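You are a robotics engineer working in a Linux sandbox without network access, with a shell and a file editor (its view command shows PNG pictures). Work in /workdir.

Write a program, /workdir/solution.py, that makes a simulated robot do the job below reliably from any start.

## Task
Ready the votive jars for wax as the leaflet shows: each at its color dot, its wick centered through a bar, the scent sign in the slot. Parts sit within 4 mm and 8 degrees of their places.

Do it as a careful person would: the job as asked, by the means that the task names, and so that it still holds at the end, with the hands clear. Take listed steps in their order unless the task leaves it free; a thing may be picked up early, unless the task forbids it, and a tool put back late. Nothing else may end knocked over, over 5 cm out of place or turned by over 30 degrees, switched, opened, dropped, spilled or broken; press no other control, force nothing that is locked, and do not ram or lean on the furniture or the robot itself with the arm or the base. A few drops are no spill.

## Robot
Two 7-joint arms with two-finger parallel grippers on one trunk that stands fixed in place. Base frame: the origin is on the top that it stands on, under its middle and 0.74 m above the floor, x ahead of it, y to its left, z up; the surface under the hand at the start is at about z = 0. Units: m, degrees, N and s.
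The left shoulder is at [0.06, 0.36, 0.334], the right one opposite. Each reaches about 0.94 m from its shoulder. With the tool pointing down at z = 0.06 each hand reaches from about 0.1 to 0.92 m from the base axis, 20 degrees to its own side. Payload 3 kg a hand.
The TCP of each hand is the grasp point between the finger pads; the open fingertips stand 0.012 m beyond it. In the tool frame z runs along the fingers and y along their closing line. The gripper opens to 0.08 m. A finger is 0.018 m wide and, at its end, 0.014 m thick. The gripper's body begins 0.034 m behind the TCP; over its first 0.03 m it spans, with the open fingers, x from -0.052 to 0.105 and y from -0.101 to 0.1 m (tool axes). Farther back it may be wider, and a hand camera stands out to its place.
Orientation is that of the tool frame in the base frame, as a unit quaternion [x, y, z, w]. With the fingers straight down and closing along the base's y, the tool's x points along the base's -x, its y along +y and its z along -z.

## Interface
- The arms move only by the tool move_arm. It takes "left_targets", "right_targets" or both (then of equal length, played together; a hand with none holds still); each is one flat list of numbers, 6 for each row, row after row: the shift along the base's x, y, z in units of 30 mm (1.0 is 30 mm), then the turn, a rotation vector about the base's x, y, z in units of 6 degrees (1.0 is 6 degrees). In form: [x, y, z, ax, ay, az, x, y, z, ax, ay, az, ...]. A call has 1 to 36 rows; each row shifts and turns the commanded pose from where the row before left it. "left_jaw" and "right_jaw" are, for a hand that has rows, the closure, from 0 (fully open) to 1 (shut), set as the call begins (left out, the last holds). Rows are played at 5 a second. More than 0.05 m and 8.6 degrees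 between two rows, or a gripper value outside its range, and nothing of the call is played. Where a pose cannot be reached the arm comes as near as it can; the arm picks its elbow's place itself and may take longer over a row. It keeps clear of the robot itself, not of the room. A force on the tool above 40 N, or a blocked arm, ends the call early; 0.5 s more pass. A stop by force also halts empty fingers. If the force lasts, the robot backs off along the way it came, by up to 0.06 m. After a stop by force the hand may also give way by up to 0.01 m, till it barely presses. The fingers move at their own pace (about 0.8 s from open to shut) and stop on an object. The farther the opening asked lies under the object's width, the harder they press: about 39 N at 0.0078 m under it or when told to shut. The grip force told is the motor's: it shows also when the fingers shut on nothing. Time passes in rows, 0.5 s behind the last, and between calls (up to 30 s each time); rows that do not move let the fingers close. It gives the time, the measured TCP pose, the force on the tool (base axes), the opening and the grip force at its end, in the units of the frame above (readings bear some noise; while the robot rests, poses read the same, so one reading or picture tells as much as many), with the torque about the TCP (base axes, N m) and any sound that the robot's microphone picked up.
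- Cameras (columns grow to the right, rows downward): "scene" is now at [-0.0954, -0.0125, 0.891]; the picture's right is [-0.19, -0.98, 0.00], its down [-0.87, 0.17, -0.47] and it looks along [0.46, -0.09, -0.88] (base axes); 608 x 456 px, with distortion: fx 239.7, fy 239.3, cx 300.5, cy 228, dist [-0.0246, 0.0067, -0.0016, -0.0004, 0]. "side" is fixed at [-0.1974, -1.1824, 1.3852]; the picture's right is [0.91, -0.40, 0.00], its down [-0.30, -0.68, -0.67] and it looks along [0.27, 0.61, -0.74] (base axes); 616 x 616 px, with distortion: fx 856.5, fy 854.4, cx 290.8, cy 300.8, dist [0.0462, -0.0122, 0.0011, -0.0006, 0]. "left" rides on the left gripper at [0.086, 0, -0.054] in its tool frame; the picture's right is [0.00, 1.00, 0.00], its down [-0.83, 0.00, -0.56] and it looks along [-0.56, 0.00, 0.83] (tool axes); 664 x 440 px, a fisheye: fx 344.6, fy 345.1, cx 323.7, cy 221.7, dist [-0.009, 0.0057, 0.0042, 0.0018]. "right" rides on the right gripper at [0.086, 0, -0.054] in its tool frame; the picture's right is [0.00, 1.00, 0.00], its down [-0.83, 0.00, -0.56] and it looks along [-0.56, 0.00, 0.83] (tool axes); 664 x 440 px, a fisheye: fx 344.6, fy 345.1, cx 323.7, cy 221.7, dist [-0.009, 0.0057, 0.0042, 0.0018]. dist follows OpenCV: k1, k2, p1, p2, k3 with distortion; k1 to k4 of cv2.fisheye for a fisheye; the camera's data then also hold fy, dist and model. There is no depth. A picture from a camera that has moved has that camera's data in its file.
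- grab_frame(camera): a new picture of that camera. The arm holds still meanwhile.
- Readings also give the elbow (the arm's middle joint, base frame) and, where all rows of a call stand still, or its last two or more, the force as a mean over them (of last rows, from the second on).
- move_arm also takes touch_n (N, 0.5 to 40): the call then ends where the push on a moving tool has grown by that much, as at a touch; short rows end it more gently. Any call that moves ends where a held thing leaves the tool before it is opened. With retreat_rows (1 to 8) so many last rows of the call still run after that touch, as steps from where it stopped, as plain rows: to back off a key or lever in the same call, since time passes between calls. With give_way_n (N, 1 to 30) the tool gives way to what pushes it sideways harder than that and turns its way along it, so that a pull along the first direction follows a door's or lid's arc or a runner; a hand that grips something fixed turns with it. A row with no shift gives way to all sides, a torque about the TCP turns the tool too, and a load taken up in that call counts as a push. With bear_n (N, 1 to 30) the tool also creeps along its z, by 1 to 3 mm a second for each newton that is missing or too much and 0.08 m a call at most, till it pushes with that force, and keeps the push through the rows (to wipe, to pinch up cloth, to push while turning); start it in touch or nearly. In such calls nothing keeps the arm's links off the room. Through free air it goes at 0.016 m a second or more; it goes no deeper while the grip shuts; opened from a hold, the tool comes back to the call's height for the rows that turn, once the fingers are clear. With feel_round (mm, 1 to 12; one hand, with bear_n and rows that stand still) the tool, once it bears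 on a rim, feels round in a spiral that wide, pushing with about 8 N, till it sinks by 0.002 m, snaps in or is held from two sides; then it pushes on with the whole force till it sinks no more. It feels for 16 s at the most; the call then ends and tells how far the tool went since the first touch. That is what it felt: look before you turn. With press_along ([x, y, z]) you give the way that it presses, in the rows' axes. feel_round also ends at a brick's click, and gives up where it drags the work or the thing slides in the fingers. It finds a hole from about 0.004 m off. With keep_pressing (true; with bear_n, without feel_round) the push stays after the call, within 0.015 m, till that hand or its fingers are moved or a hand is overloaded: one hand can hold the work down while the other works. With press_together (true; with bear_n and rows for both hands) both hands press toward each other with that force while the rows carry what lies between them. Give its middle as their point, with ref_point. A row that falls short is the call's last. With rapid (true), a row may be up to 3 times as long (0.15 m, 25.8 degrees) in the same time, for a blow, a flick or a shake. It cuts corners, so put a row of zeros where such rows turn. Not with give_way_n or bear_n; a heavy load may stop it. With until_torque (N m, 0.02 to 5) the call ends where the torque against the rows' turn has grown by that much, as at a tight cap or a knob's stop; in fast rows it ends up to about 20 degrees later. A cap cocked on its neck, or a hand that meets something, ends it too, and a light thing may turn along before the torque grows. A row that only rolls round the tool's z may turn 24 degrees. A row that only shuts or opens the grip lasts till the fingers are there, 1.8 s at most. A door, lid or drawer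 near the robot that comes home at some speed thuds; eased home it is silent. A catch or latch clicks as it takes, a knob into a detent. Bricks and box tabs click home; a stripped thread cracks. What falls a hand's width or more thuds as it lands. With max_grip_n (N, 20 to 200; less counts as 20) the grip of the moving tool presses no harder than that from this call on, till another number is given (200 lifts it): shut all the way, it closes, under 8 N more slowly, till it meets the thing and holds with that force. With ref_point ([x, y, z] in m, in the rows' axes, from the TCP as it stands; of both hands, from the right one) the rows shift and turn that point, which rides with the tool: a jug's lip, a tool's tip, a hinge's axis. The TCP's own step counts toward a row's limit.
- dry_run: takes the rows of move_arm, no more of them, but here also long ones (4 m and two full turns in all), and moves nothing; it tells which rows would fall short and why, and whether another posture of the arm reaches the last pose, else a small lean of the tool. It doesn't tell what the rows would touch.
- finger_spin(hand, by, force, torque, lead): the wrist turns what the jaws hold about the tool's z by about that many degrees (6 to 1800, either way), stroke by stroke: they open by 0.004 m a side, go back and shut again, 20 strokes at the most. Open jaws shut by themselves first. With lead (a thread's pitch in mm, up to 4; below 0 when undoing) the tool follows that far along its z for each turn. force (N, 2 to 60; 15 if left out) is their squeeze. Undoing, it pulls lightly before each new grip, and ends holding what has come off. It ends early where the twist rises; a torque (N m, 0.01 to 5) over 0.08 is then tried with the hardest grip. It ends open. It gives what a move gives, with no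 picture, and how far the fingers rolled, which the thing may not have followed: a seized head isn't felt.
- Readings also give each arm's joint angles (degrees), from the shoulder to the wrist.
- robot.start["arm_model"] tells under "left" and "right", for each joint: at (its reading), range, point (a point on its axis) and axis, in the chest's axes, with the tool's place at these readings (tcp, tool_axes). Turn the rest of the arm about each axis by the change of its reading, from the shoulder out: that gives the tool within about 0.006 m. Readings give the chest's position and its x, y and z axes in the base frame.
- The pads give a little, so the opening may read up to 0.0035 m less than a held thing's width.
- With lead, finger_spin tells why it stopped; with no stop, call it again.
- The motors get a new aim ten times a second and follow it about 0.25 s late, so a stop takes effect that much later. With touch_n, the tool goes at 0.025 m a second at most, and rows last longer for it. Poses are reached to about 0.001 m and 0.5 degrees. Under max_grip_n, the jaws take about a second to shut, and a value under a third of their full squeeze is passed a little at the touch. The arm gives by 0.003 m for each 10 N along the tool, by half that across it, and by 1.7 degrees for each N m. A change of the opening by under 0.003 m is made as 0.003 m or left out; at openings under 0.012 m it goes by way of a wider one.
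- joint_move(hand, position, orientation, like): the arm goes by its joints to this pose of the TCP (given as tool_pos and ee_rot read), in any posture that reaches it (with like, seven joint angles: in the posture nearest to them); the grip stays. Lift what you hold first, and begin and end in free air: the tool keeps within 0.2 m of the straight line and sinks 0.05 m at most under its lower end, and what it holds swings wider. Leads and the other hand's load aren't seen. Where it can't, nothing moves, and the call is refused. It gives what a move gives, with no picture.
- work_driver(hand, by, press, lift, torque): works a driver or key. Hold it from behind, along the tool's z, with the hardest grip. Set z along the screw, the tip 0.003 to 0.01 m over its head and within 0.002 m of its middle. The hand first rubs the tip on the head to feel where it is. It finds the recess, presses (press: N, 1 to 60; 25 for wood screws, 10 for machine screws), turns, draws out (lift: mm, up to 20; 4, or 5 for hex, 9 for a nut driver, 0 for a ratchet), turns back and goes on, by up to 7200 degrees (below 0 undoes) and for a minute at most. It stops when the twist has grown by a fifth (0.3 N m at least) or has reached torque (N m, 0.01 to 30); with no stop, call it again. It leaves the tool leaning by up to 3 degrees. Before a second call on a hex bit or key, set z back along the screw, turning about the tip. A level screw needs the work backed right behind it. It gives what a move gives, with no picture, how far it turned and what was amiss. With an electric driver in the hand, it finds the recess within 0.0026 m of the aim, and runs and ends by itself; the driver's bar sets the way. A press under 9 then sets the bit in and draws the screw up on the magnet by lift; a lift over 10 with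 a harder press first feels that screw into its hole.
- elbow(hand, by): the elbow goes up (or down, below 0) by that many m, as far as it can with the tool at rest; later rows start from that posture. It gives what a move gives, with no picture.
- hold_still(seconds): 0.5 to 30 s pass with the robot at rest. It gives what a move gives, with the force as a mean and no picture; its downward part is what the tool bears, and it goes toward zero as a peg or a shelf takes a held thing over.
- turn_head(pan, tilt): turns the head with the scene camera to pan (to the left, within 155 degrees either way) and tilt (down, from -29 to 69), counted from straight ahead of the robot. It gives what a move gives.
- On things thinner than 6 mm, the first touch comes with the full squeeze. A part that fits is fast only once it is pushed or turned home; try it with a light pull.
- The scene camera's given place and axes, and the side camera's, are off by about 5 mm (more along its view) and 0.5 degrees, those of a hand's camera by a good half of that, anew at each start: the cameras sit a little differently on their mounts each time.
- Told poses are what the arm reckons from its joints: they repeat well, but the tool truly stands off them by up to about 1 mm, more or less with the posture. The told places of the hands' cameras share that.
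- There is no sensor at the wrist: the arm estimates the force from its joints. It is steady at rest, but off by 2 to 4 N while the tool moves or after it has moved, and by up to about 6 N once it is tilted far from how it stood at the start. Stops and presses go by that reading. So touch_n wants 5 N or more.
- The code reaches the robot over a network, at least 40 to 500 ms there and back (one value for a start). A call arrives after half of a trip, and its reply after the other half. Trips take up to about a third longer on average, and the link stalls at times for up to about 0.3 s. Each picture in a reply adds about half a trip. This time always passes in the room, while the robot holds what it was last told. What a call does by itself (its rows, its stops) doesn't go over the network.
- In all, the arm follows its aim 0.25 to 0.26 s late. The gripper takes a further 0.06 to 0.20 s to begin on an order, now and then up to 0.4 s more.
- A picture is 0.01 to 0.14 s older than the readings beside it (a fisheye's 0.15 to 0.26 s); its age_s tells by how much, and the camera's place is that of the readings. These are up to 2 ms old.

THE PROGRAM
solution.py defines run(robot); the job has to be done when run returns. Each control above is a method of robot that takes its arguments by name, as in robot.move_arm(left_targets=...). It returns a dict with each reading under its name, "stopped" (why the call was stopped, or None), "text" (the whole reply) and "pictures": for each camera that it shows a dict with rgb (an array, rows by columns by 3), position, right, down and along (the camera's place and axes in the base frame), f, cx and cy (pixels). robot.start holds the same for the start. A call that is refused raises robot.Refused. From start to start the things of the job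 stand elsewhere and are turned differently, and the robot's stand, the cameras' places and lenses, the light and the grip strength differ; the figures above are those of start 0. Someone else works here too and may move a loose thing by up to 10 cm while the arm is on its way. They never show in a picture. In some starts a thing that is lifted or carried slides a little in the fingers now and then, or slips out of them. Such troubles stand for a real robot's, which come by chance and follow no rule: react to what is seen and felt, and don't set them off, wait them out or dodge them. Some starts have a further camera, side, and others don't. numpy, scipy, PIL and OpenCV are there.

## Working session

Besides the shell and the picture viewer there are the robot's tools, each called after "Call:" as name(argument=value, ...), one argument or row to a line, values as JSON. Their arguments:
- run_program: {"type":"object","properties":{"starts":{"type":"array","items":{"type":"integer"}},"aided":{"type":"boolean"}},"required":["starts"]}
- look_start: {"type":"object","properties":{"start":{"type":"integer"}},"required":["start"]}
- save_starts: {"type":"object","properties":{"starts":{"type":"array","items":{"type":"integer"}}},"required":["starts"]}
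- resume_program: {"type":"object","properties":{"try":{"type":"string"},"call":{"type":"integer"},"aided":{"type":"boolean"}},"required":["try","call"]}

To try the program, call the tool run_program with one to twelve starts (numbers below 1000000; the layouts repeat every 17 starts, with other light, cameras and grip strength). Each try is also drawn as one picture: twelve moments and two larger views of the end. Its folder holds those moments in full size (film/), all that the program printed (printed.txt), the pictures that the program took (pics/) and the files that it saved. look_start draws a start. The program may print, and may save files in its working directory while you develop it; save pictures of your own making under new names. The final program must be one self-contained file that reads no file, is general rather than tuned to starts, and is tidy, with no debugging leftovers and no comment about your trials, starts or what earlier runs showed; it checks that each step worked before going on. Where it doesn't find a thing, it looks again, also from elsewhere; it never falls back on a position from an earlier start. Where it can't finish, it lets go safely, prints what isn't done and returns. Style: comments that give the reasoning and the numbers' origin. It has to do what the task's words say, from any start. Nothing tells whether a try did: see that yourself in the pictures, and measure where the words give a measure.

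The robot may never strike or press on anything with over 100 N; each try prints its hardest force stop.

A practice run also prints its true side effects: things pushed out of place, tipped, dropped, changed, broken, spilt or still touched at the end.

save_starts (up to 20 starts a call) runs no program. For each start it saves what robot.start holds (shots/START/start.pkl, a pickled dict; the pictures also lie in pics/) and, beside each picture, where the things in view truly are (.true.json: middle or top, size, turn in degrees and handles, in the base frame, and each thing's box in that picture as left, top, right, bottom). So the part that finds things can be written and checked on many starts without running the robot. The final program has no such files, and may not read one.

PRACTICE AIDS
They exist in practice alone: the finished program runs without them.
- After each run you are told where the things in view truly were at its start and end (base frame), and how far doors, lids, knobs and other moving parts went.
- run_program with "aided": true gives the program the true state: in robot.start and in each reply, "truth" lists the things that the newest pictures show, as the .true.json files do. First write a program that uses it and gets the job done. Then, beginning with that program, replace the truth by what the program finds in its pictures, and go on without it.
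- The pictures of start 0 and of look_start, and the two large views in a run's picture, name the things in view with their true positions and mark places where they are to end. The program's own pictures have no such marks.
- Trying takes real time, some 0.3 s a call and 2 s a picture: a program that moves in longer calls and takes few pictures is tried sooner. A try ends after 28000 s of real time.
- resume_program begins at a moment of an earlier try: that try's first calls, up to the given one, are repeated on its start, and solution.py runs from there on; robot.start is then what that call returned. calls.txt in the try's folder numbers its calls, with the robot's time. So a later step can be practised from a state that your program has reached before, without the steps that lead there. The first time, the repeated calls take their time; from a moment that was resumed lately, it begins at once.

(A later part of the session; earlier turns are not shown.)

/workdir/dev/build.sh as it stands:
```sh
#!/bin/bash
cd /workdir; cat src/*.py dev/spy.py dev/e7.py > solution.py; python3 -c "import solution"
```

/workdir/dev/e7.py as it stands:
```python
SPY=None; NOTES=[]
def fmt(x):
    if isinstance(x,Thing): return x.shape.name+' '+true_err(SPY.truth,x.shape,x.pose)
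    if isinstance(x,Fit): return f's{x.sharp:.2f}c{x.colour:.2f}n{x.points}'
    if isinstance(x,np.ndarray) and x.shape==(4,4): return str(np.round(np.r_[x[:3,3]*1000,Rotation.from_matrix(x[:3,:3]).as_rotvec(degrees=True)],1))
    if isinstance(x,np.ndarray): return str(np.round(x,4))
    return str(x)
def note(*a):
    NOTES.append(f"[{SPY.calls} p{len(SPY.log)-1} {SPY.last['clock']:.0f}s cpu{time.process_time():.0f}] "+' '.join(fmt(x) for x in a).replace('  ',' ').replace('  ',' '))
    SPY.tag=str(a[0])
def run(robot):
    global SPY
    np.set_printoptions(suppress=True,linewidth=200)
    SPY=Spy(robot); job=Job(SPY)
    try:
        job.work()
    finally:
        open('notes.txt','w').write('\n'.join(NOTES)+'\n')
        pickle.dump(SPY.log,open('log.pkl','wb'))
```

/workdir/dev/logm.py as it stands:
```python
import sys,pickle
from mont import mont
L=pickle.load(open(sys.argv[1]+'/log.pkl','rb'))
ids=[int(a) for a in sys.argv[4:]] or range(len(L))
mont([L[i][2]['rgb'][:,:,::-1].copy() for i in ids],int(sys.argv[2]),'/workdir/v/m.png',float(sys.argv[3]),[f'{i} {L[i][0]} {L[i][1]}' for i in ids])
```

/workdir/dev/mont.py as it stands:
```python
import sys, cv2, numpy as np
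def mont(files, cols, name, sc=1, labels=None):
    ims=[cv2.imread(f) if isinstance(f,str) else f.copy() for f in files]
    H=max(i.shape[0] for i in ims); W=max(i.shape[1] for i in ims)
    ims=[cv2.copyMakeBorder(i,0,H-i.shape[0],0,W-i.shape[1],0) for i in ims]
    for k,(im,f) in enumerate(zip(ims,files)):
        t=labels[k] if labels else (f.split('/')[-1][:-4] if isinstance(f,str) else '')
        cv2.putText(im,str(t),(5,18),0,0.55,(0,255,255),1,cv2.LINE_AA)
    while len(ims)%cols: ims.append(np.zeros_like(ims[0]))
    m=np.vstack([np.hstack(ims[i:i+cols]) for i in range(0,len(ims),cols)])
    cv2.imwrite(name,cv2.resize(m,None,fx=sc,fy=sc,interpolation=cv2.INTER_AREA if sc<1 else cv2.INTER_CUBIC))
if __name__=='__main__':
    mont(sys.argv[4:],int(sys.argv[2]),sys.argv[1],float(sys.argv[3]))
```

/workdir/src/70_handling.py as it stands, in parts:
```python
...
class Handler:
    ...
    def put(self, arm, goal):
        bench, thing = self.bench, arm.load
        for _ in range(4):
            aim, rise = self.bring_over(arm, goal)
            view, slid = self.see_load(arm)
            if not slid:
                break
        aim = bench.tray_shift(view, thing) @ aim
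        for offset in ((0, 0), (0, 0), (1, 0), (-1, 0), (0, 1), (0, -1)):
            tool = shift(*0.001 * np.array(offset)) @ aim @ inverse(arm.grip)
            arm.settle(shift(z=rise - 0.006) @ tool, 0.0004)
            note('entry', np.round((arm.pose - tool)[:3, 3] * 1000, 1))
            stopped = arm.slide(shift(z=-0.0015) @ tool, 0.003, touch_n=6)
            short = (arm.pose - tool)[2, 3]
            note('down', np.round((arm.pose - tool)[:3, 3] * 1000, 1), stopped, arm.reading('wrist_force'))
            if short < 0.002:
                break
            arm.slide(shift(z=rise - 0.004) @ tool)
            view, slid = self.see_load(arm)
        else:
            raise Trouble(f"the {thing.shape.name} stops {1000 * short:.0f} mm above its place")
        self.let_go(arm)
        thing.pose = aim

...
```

```bash
cd /workdir; cat runs/010_start2/notes.txt; python3 dev/logm.py runs/010_start2 4 0.7 14 15 16 17 18 19 20 21
```

```text
[64 p13 81s cpu32] plan amber jar 0.07 left [ 0.1835 -0.056 0.0511 -75.0018 14.9993 -0.018 ]
[68 p14 113s cpu32] refit s0.96c0.71n122 s0.97c0.72n122
[68 p14 113s cpu32] look 0.045 amber jar err[-1. -0.1 0.1] t0/0 True
[73 p15 119s cpu32] refit s0.97c0.63n97 s1.00c0.63n97
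[73 p15 119s cpu32] look 0 amber jar err[-0.9 -0.3 0.2] t0/0 True
[74 p15 122s cpu32] held [-0.0005 -0.  -0.0004] -0.12524154445625005 0.0533
[78 p16 125s cpu32] load amber jar err[-0.7 -0.8 -0.3] t0/0 s0.95c0.63n97 s0.96c0.63n97 False [-0.4 1. 0.3 -0.3 0. 0. ]
[82 p17 130s cpu32] load amber jar err[-0.3 -0.3 0.5] t0/1 s0.91c0.13n97 s0.90c0.13n97 False [-0. 0. 0.1 -0.1 0. 0. ]
[82 p17 130s cpu32] tray s1.00c0.96n35 [-0.2 0.4 0.1]
[86 p17 134s cpu32] entry [-0.6 -0.2 18. ]
[87 p17 136s cpu32] down [0.3 0.5 2.3] stopped in row 7 (left hand): the force on the tool changed by as much as was asked; the commanded pose now lies on the row's line, as far along as the tool got [-0.1, -0.5, 0.8]
[90 p18 138s cpu32] load amber jar err[-0.8 -0.3 -0.3] t1/0 s0.94c0.11n97 s0.94c0.11n97 False [ 0.1 -0.2 0.1 -0.2 -0.1 0. ]
[94 p18 142s cpu32] entry [ 0.5 -0.1 17.7]
[95 p18 144s cpu32] down [-0.3 0.6 2.8] stopped in row 7 (left hand): the force on the tool changed by as much as was asked; the commanded pose now lies on the row's line, as far along as the tool got [-0.4, -0.2, 1.5]
[98 p19 146s cpu33] load amber jar err[-0.9 0.2 0.6] t1/0 s0.95c0.11n97 s0.95c0.11n97 False [-0. 0.1 0. 0. -0. 0. ]
[102 p19 150s cpu33] entry [-0. -0. 18.3]
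[103 p19 151s cpu33] down [0.1 0.3 5.8] stopped in row 6 (left hand): the force on the tool changed by as much as was asked; the commanded pose now lies on the row's line, as far along as the tool got [0.6, -0.7, -0.3]
[106 p20 154s cpu33] load amber jar err[-1. 0. 0.6] t0/1 s0.94c0.11n97 s0.94c0.11n97 False [-0. 0.2 0.1 0.2 0. 0. ]
[110 p20 157s cpu33] entry [-1. -0. 18.8]
[111 p20 159s cpu33] down [0.4 0.4 2.6] stopped in row 7 (left hand): the force on the tool changed by as much as was asked; the commanded pose now lies on the row's line, as far along as the tool got [0.7, 0.0, 1.8]
[114 p21 161s cpu33] load amber jar err[-0.9 -0.5 0.4] t0/1 s0.95c0.12n97 s0.95c0.12n97 False [-0. 0. 0. 0. 0. 0.]
[117 p21 164s cpu33] entry [ 0. 0.2 18. ]
[118 p21 166s cpu33] down [0.1 0.4 2.3] stopped in row 7 (left hand): the force on the tool changed by as much as was asked; the commanded pose now lies on the row's line, as far along as the tool got [0.4, -1.1, 1.7]
[121 p22 168s cpu33] load amber jar err[-0.8 -0.7 -0.3] t0/0 s0.92c0.11n97 s0.92c0.11n97 False [-0. -0.2 0.1 -0.3 0. 0. ]
[125 p22 172s cpu33] entry [ 0.9 -0.3 17.6]
[126 p22 174s cpu33] down [-0.2 -0.1 12.9] stopped in row 4 (left hand): the force on the tool changed by as much as was asked; the commanded pose now lies on the row's line, as far along as the tool got [0.4, -0.2, 0.4]
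[129 p23 176s cpu33] load amber jar err[-0.7 -0.5 0.1] t0/1 s0.96c0.11n97 s0.96c0.11n97 False [ 0. 0.1 0.1 0.1 -0. 0. ]
```

View /workdir/v/m.png

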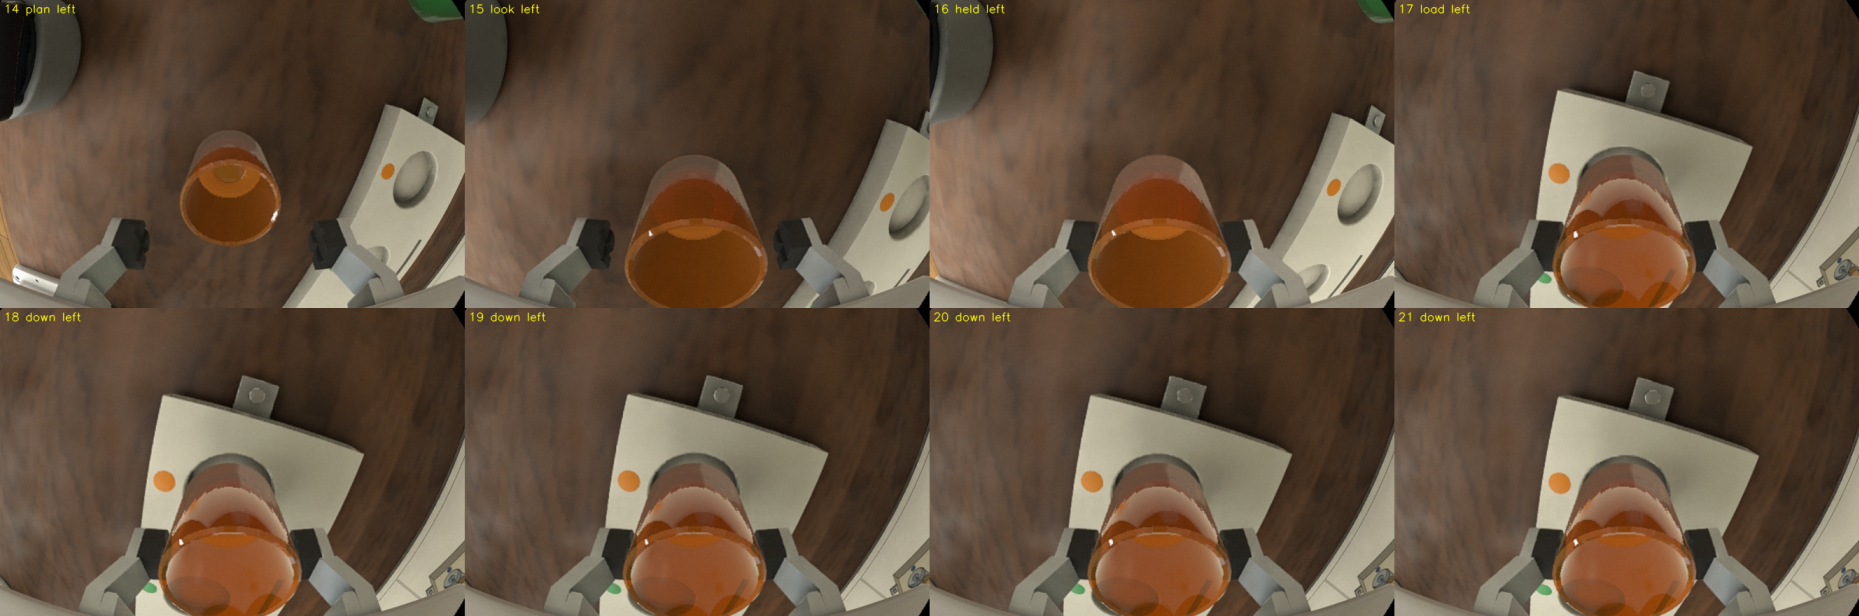

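```bash
cd /workdir; sed -i 's/if short < 0.002:/if short < 0.0045:/; s/0.003, touch_n=6)/0.003, touch_n=10)/; s/, stopped, arm.reading/, stopped and stopped[:18], arm.reading/' src/70_handling.py; dev/build.sh
```

```text
(no output)
```

Call:
run_program(
  starts=[2],
  aided=true,
)

```text
start 2: the program ran to its end; ended at 504 s after 355 calls; force stops 0; side effects: none; picture: runs/011_start2/film.png
truly, at the start (base frame, m): amber votive jar middle [0.186, -0.054, 0.031], turned 157.0 degrees; tabbed wick middle [0.301, -0.397, 0.045], turned -78.0 degrees; wick bar middle [0.387, -0.343, 0.007], turned 148.0 degrees; green votive jar middle [0.314, 0.146, 0.031], turned -28.0 degrees; tabbed wick middle [0.262, -0.275, 0.045], turned -93.0 degrees; wick bar middle [0.384, -0.405, 0.007], turned -8.0 degrees; blue votive jar middle [0.223, 0.276, 0.031], turned 103.0 degrees; tabbed wick middle [0.337, -0.509, 0.045], turned -98.0 degrees; wick bar middle [0.407, -0.526, 0.007], turned 62.0 degrees; scent sign middle [0.509, -0.395, 0.038], turned -96.0 degrees; leaflet middle [0.644, -0.032, 0.133], turned -91.0 degrees; sign block middle [0.509, -0.395, 0.013], turned -96.0 degrees; scent oil tin middle [0.699, -0.62, 0.055], turned 0.0 degrees; soy wax box middle [0.689, 0.38, 0.07], turned -84.0 degrees
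truly, at the end (base frame, m): amber votive jar middle [0.349, -0.021, 0.041], turned 156.0 degrees; tabbed wick middle [0.35, -0.021, 0.063], turned -80.0 degrees; wick bar middle [0.35, -0.121, 0.075], turned 0.0 degrees; green votive jar middle [0.349, -0.121, 0.041], turned -28.0 degrees; tabbed wick middle [0.349, -0.12, 0.063], turned -113.0 degrees; wick bar middle [0.349, -0.021, 0.075], turned 0.0 degrees; blue votive jar middle [0.349, -0.22, 0.041], turned 73.0 degrees; tabbed wick middle [0.348, -0.22, 0.063], turned -82.0 degrees; wick bar middle [0.347, -0.22, 0.075], turned 180.0 degrees; scent sign middle [0.442, -0.121, 0.016], turned -90.0 degrees; leaflet middle [0.644, -0.032, 0.133], turned -91.0 degrees; sign block middle [0.509, -0.395, 0.013], turned -96.0 degrees
```

```bash
cd /workdir; cat runs/011_start2/notes.txt
```

```text
[64 p13 78s cpu35] plan amber jar 0.07 left [ 0.1831 -0.0561 0.0508 -74.9921 14.9878 -0.0459]
[68 p14 113s cpu35] refit s0.97c0.72n122 s0.97c0.73n122
[68 p14 113s cpu35] look 0.045 amber jar err[-0.7 -0.2 0.2] t0/0 True
[74 p15 120s cpu35] refit s0.98c0.63n97 s1.00c0.63n97
[74 p15 120s cpu35] look 0 amber jar err[-0.9 -0.3 0.3] t0/0 True
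[76 p15 124s cpu35] held [-0.0009 -0.  -0.0009] -0.14895227206843734 0.0533
[80 p16 127s cpu35] load amber jar err[-0.7 -0.9 0.2] t0/0 s0.95c0.63n97 s0.96c0.63n97 False [ 0. 0.7 -0. -0.1 -0.1 0. ]
[84 p17 132s cpu35] load amber jar err[-0.5 -0.6 0.1] t0/0 s0.91c0.15n97 s0.91c0.15n97 False [ 0.1 0. 0. -0. -0.1 0. ]
[84 p17 132s cpu35] tray s1.00c0.98n34 [-0.2 0.4 0.1]
[88 p17 135s cpu35] entry [ 0.4 -0.9 18.7]
[89 p17 137s cpu35] down [-0.1 0.5 2.4] stopped in row 7 ( [-0.4, -1.0, 1.3]
[93 p18 142s cpu36] placed amber jar err[ 0.7 0.7 -1.9] t0/0
[93 p18 142s cpu36] plan green jar 0.27 left [ 0.3128 0.1442 0.0517 -44.9983 14.9021 0.0136]
[97 p19 146s cpu37] refit s0.95c0.66n122 s0.93c0.66n122
[97 p19 146s cpu37] look 0.045 green jar err[-1.1 -0.4 0.6] t0/0 True
[101 p20 151s cpu37] refit s0.93c0.64n101 s0.93c0.63n99
[101 p20 151s cpu37] look 0 green jar err[-1. -0.4 0.3] t0/0 True
[102 p20 154s cpu37] held [ 0. -0. -0.] -0.22661846026117988 0.0525
[106 p21 158s cpu37] load green jar err[-0.2 0.2 0. ] t0/0 s0.96c0.63n97 s0.96c0.63n97 False [-0.4 0.4 0.1 -0.3 -0.1 0. ]
[110 p22 164s cpu38] load green jar err[ 0.1 -0.4 -0. ] t0/0 s0.93c0.53n97 s0.93c0.53n97 False [ 0. 0. 0. -0. -0. 0.]
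[110 p22 164s cpu38] tray s1.00c0.97n107 [-0. 0.4 0.1]
[113 p22 167s cpu38] entry [-0. -0. 18.2]
[114 p22 169s cpu38] down [0.1 0.2 5.3] stopped in row 7 ( [0.8, -1.2, 0.8]
[117 p23 171s cpu38] load green jar err[-0.7 -0.5 -0.2] t0/0 s0.92c0.54n99 s0.93c0.55n101 False [-0.2 0.2 0. 0.1 0.1 0. ]
[120 p23 174s cpu38] entry [ 0.1 -0. 17.8]
[121 p23 176s cpu38] down [-0. 0.7 5.4] stopped in row 7 ( [1.1, -0.5, 1.3]
[124 p24 178s cpu38] load green jar err[-0.4 -0.5 0.1] t0/0 s0.95c0.54n99 s0.94c0.54n99 False [ 0.2 -0.1 -0. -0.1 -0.1 0. ]
[128 p24 182s cpu38] entry [-0.7 -0.3 17.9]
[129 p24 184s cpu38] down [-0.6 0.2 5.6] stopped in row 7 ( [0.1, 0.2, 1.7]
[132 p25 186s cpu38] load green jar err[-0.7 -0.3 -0.2] t0/0 s0.94c0.54n97 s0.94c0.54n97 False [-0. 0. 0.1 0. 0. 0. ]
[136 p25 190s cpu38] entry [-0.1 -0.1 18.3]
[137 p25 192s cpu38] down [0.4 0.2 2.6] stopped in row 7 ( [0.4, 0.6, 2.2]
[141 p26 196s cpu38] placed green jar err[-0.2 0.6 -1.9] t0/0
[141 p26 196s cpu39] plan blue jar 0.74 right [ 0.2227 0.2749 0.0509 14.9319 29.9166 0.1732]
[147 p27 208s cpu39] refit s0.88c0.80n122 s0.89c0.79n122
[147 p27 208s cpu39] look 0.045 blue jar err[ 1. -1. 1.1] t0/0 True
[151 p28 213s cpu39] refit s0.92c0.66n96 s0.92c0.65n96
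[151 p28 213s cpu39] look 0 blue jar err[ 1. -1. 0.9] t0/0 True
[152 p28 217s cpu39] held [-0.0005 -0.  0.0006] 0.11351866782735506 0.054
[156 p29 220s cpu39] load blue jar err[ 0.8 -0.5 1. ] t0/0 s0.95c0.66n95 s0.95c0.67n95 False [ 0.5 -0.2 0.2 -0.1 0. -0. ]
[160 p30 228s cpu40] load blue jar err[-0.2 -0.2 1.6] t0/0 s0.99c0.38n95 s0.99c0.38n95 False [ 0. 0. 0.1 -0. -0. -0. ]
[160 p30 228s cpu40] tray s0.99c0.98n124 [0.3 0.7 1.8]
[164 p30 232s cpu40] entry [ 1. 0.3 18.3]
[165 p30 234s cpu40] down [0. 0.6 1.8] stopped in row 7 ( [-0.3, 0.1, 2.4]
[169 p31 238s cpu40] placed blue jar err[ 0.1 -0. -0.2] t0/0
[169 p31 238s cpu43] plan wick 0.21 right [ 0.336 -0.5106 0.0812 -30.  14.9416 -0.0482]
[173 p32 245s cpu43] refit s0.89c0.79n53 s0.89c0.79n53
[173 p32 245s cpu43] look 0.045 wick err[-0.3 -0.3 0.3] t0/0 True
[173 p32 245s cpu43] doubt bar err[-0.6 -1.4 1.2] y-0.3 t0/0 s0.27c0.80n70
[173 p32 245s cpu43] refit s1.00c0.85n70 s1.00c0.85n70
[176 p33 249s cpu43] refit s0.92c0.83n53 s0.89c0.83n53
[176 p33 249s cpu43] look 0 wick err[ 0.4 -0.4 0.3] t0/0 True
[177 p33 252s cpu43] held [-0.0004 0.  -0.0001] -0.040965646296415095 0.0029
[181 p34 256s cpu43] load wick err[ 0.9 -0.1 0.7] t0/0 s0.86c0.79n42 s0.93c0.79n44 False [-0.5 -0.4 0.1 -0.3 0.3 -0. ]
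[185 p35 261s cpu44] load wick err[ 0.1 -0.1 0.1] t0/0 s0.83c0.37n42 s0.82c0.40n45 False [-0.4 0.1 0. 0. 0.2 -0. ]
[185 p35 261s cpu44] tray s1.00c0.95n138 [-0.2 0.8 1.2]
[189 p35 265s cpu44] entry [-0.3 -0.1 61.7]
[190 p35 270s cpu44] down [-0.2 0.5 3.6] stopped in row 22 [0.7, 0.8, 3.2]
[194 p36 274s cpu44] placed wick err[ 0.5 0. -2.8] t0/0
[194 p36 274s cpu45] plan wick 0.41 right [ 0.3004 -0.3987 0.0817 -14.9296 30.0534 -0.1236]
[198 p37 279s cpu46] refit s0.91c0.75n53 s0.91c0.75n53
[198 p37 279s cpu46] look 0.045 wick err[-0.3 -0.3 1.3] t0/0 True
[198 p37 279s cpu46] doubt bar err[-0.3 -1.3 1.5] y-0.3 t0/0 s0.23c0.93n62
[198 p37 279s cpu46] refit s1.00c0.99n61 s1.00c0.99n62
[202 p38 284s cpu46] refit s0.91c0.78n53 s0.94c0.78n53
[202 p38 284s cpu46] look 0 wick err[ 0.3 -0.3 1.2] t0/0 True
[203 p38 288s cpu46] held [ 0.0004 -0.  -0.0005] -0.037203845816154685 0.0029
[207 p39 291s cpu46] load wick err[-0.1 0.2 1.4] t1/0 s0.76c0.67n33 s0.79c0.67n33 False [-0.1 -0.4 -0.1 -0.2 -0.1 0. ]
[211 p40 298s cpu47] load wick err[-0.2 -0.3 2. ] t0/0 s0.74c0.66n34 s0.70c0.71n46 False [-0.1 -0.2 -0. -0.1 -0. 0. ]
[211 p40 298s cpu47] tray s1.00c1.00n156 [0.3 0.3 1.7]
[215 p40 301s cpu47] entry [ 0.4 -0.5 60.6]
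[216 p40 306s cpu47] down [ 0.8 -0.2 3.9] stopped in row 21 [-0.8, 0.4, 3.9]
[220 p41 310s cpu47] placed wick err[-1. 0.6 -2.3] t0/0
[220 p41 310s cpu47] plan wick 0.78 left [ 0.2609 -0.2762 0.0819 15.0158 14.9849 -0.0433]
[226 p42 322s cpu48] refit s0.85c0.61n54 s0.94c0.61n54
[226 p42 322s cpu48] look 0.045 wick err[-1. -0. 1.] t0/0 True
[229 p43 326s cpu48] refit s0.80c0.57n54 s0.87c0.56n54
[229 p43 326s cpu48] look 0 wick err[-0.5 0.3 0.2] t0/0 True
[231 p43 330s cpu48] held [-0.0002 -0.  -0.0004] -0.16993620457207975 0.0029
[235 p44 334s cpu48] load wick err[ 0.2 -0.5 -0.2] t1/0 s0.91c0.57n44 s0.91c0.63n44 False [-0.3 -0.3 -0.1 -0.2 0.1 0. ]
[239 p45 339s cpu49] load wick err[-0.8 0.1 -0.5] t0/0 s0.80c0.42n44 s0.82c0.48n44 False [-0.1 -0.1 -0. -0.1 0. 0. ]
[239 p45 339s cpu49] tray s0.99c0.93n139 [-0. 0.3 0. ]
[243 p45 343s cpu49] entry [-0.2 -0.3 60.5]
[244 p45 348s cpu49] down [-0.4 -0.1 4.2] stopped in row 21 [1.7, -0.6, 1.7]
[248 p46 352s cpu49] placed wick err[-0.3 -0.4 -4. ] t0/0
[248 p46 352s cpu50] plan bar 0.86 left [ 0.384 -0.3414 0.0228 147.5894 15.0817 0.036 ]
[252 p47 362s cpu50] refit s0.97c0.99n67 s0.99c0.99n67
[252 p47 362s cpu50] look 0.045 bar err[-0.2 -1. 1.1] y-0.3 t0/0 True
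[252 p47 362s cpu50] doubt bar err[-0.2 -2.3 -0. ] y0.1 t0/0 s0.17c0.76n52
[252 p47 362s cpu51] refit s0.94c0.72n54 s0.94c0.71n54
[257 p48 368s cpu51] refit s1.00c0.98n66 s0.97c0.98n66
[257 p48 368s cpu51] look 0 bar err[-0.6 -0.8 -0. ] y-0.2 t0/0 True
[261 p48 374s cpu51] held [0.0002 0.  0. ] 0.1206453131229621 0.0176
[265 p49 377s cpu51] load bar err[-0.2 -0.6 0.3] y-0.4 t0/0 s0.76c0.91n50 s1.00c0.91n50 True [-2.1 0.1 0.8 -0.1 -0.2 0. ]
[269 p50 387s cpu52] load bar err[-0.5 -0.4 0.7] y0.3 t0/0 s0.98c0.90n50 s0.98c0.90n50 False [-0. 0. -0.1 0. 0.1 -0. ]
[269 p50 387s cpu52] tray s1.00c0.98n99 [-0. 0.4 -0.1]
[273 p50 391s cpu52] entry [ 0.2 0.8 37.3]
[274 p50 394s cpu52] down [ 0.1 -0.9 2.5] stopped in row 13 [1.1, 0.9, 1.3]
[278 p51 399s cpu52] placed bar err[-1.2 0.7 -2.1] y-0.0 t0/0
[278 p51 399s cpu52] plan bar 1.42 right [ 0.3902 -0.4058 0.0216 -8.5113 29.8626 0.1598]
[284 p52 409s cpu52] refit s1.00c1.00n58 s1.00c1.00n58
[284 p52 409s cpu52] look 0.045 bar err[ 0.4 -0.2 1.7] y-0.3 t0/0 True
[284 p52 409s cpu52] doubt bar err[-0.8 -0.8 -0.1] y-0.1 t0/0 s0.19c0.89n54
[284 p52 409s cpu53] refit s1.00c0.96n54 s1.00c0.96n54
[287 p53 413s cpu53] refit s1.00c1.00n52 s1.00c1.00n52
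[287 p53 413s cpu53] look 0 bar err[ 0.4 -0.2 1.7] y-0.3 t0/0 True
[288 p53 416s cpu53] held [ 0.0001 -0.  0.0006] -0.17374280527346989 0.0174
[292 p54 419s cpu53] load bar err[ 0.1 -0.4 1.9] y0.5 t0/0 s1.00c0.97n36 s0.97c0.97n37 False [-0.5 0.2 0.1 0.1 0. -0. ]
[296 p55 426s cpu53] load bar err[ 0.8 -0.7 2.1] y-0.3 t0/0 s0.86c0.99n36 s0.92c0.99n37 False [-0.1 0. 0.1 0. 0. -0. ]
[296 p55 426s cpu53] tray s0.98c0.96n138 [0.4 0. 1.4]
[300 p55 430s cpu53] entry [-0.1 -0.5 40. ]
[301 p55 433s cpu53] down [ 0.4 -0.1 3.2] stopped in row 14 [-0.6, -0.5, 4.1]
[305 p56 438s cpu53] placed bar err[ 0.1 0.3 -0.6] y0.0 t0/0
[305 p56 438s cpu54] plan bar 1.2 right [ 0.3902 -0.5586 0.0203 -117.91  29.9459 -0.5375]
[309 p57 444s cpu54] refit s1.00c1.00n58 s1.00c1.00n58
[309 p57 444s cpu54] look 0.045 bar err[-0. 0. 1.3] y-0.1 t0/0 True
[313 p58 449s cpu54] refit s1.00c1.00n58 s1.00c1.00n58
[313 p58 449s cpu54] look 0 bar err[-0.1 -0.3 1.6] y-0.1 t0/0 True
[314 p58 452s cpu54] held [-0.0009 0.  -0.0004] -0.15630000785161513 0.0174
[318 p59 455s cpu54] load bar err[-0.7 -0.4 1.7] y0.1 t1/0 s0.96c0.96n48 s1.00c0.96n48 False [ 0.7 0.4 0.3 0.1 -0.3 0.2]
[322 p60 461s cpu54] load bar err[ 0.7 -0.3 1.6] y-0.1 t0/1 s0.94c0.97n48 s0.96c0.97n48 False [ 0.1 0. -0.1 0. 0.1 -0. ]
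[322 p60 461s cpu54] tray s0.99c0.98n130 [0.3 0.4 1.7]
[325 p60 464s cpu54] entry [-0.2 -0.2 40.1]
[326 p60 468s cpu54] down [0.6 0.5 0.5] stopped in row 14 [-0.8, 0.5, 1.6]
[330 p61 472s cpu55] placed bar err[ 2.1 -0.3 -0.3] y-0.0 t0/0
[330 p61 472s cpu55] plan sign 1.26 right [ 0.5116 -0.3647 0.0726 83.8751 14.751 0.1458]
[334 p62 477s cpu55] refit s0.98c1.00n44 s0.98c1.00n44
[334 p62 477s cpu55] look 0.045 sign err[-0.3 -0. 0.6] y-0.2 t0/0 True
[339 p63 483s cpu55] refit s0.98c1.00n44 s0.95c1.00n44
[339 p63 483s cpu55] look 0 sign err[-0.5 -0.1 0.6] y-0.2 t0/0 True
[340 p63 486s cpu55] held [-0.0001 -0.  0.0002] -0.10691335023983033 0.0042
[344 p64 490s cpu55] load sign err[ 0.1 -2.8 -11.3] y-0.3 t5/1 s0.94c1.00n32 s0.94c0.99n63 True [ 4.8 1.6 -11.6 1.8 -4.3 -0.1]
[348 p65 495s cpu56] load sign err[ -0.6 -1.6 -10.6] y-0.1 t0/4 s0.86c0.98n64 s0.97c0.98n62 False [ 0.2 0.7 0.1 0.6 -0.2 0. ]
[348 p65 495s cpu56] tray s1.00c0.93n72 [-0. 1.1 1.4]
[350 p65 497s cpu56] entry [-0.2 0. 18.1]
[351 p65 499s cpu56] down [ 0.2 0.3 -0.9] None [-0.1, 0.5, 4.5]
[355 p66 503s cpu56] placed sign err[-34.9 1.4 23.4] y-0.0 t0/117
```

```bash
cd /workdir; python3 dev/logm.py runs/011_start2 4 0.7 62 63 64 65 66 35 36 41 46 50 51 61
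```

```text
(no output)
```

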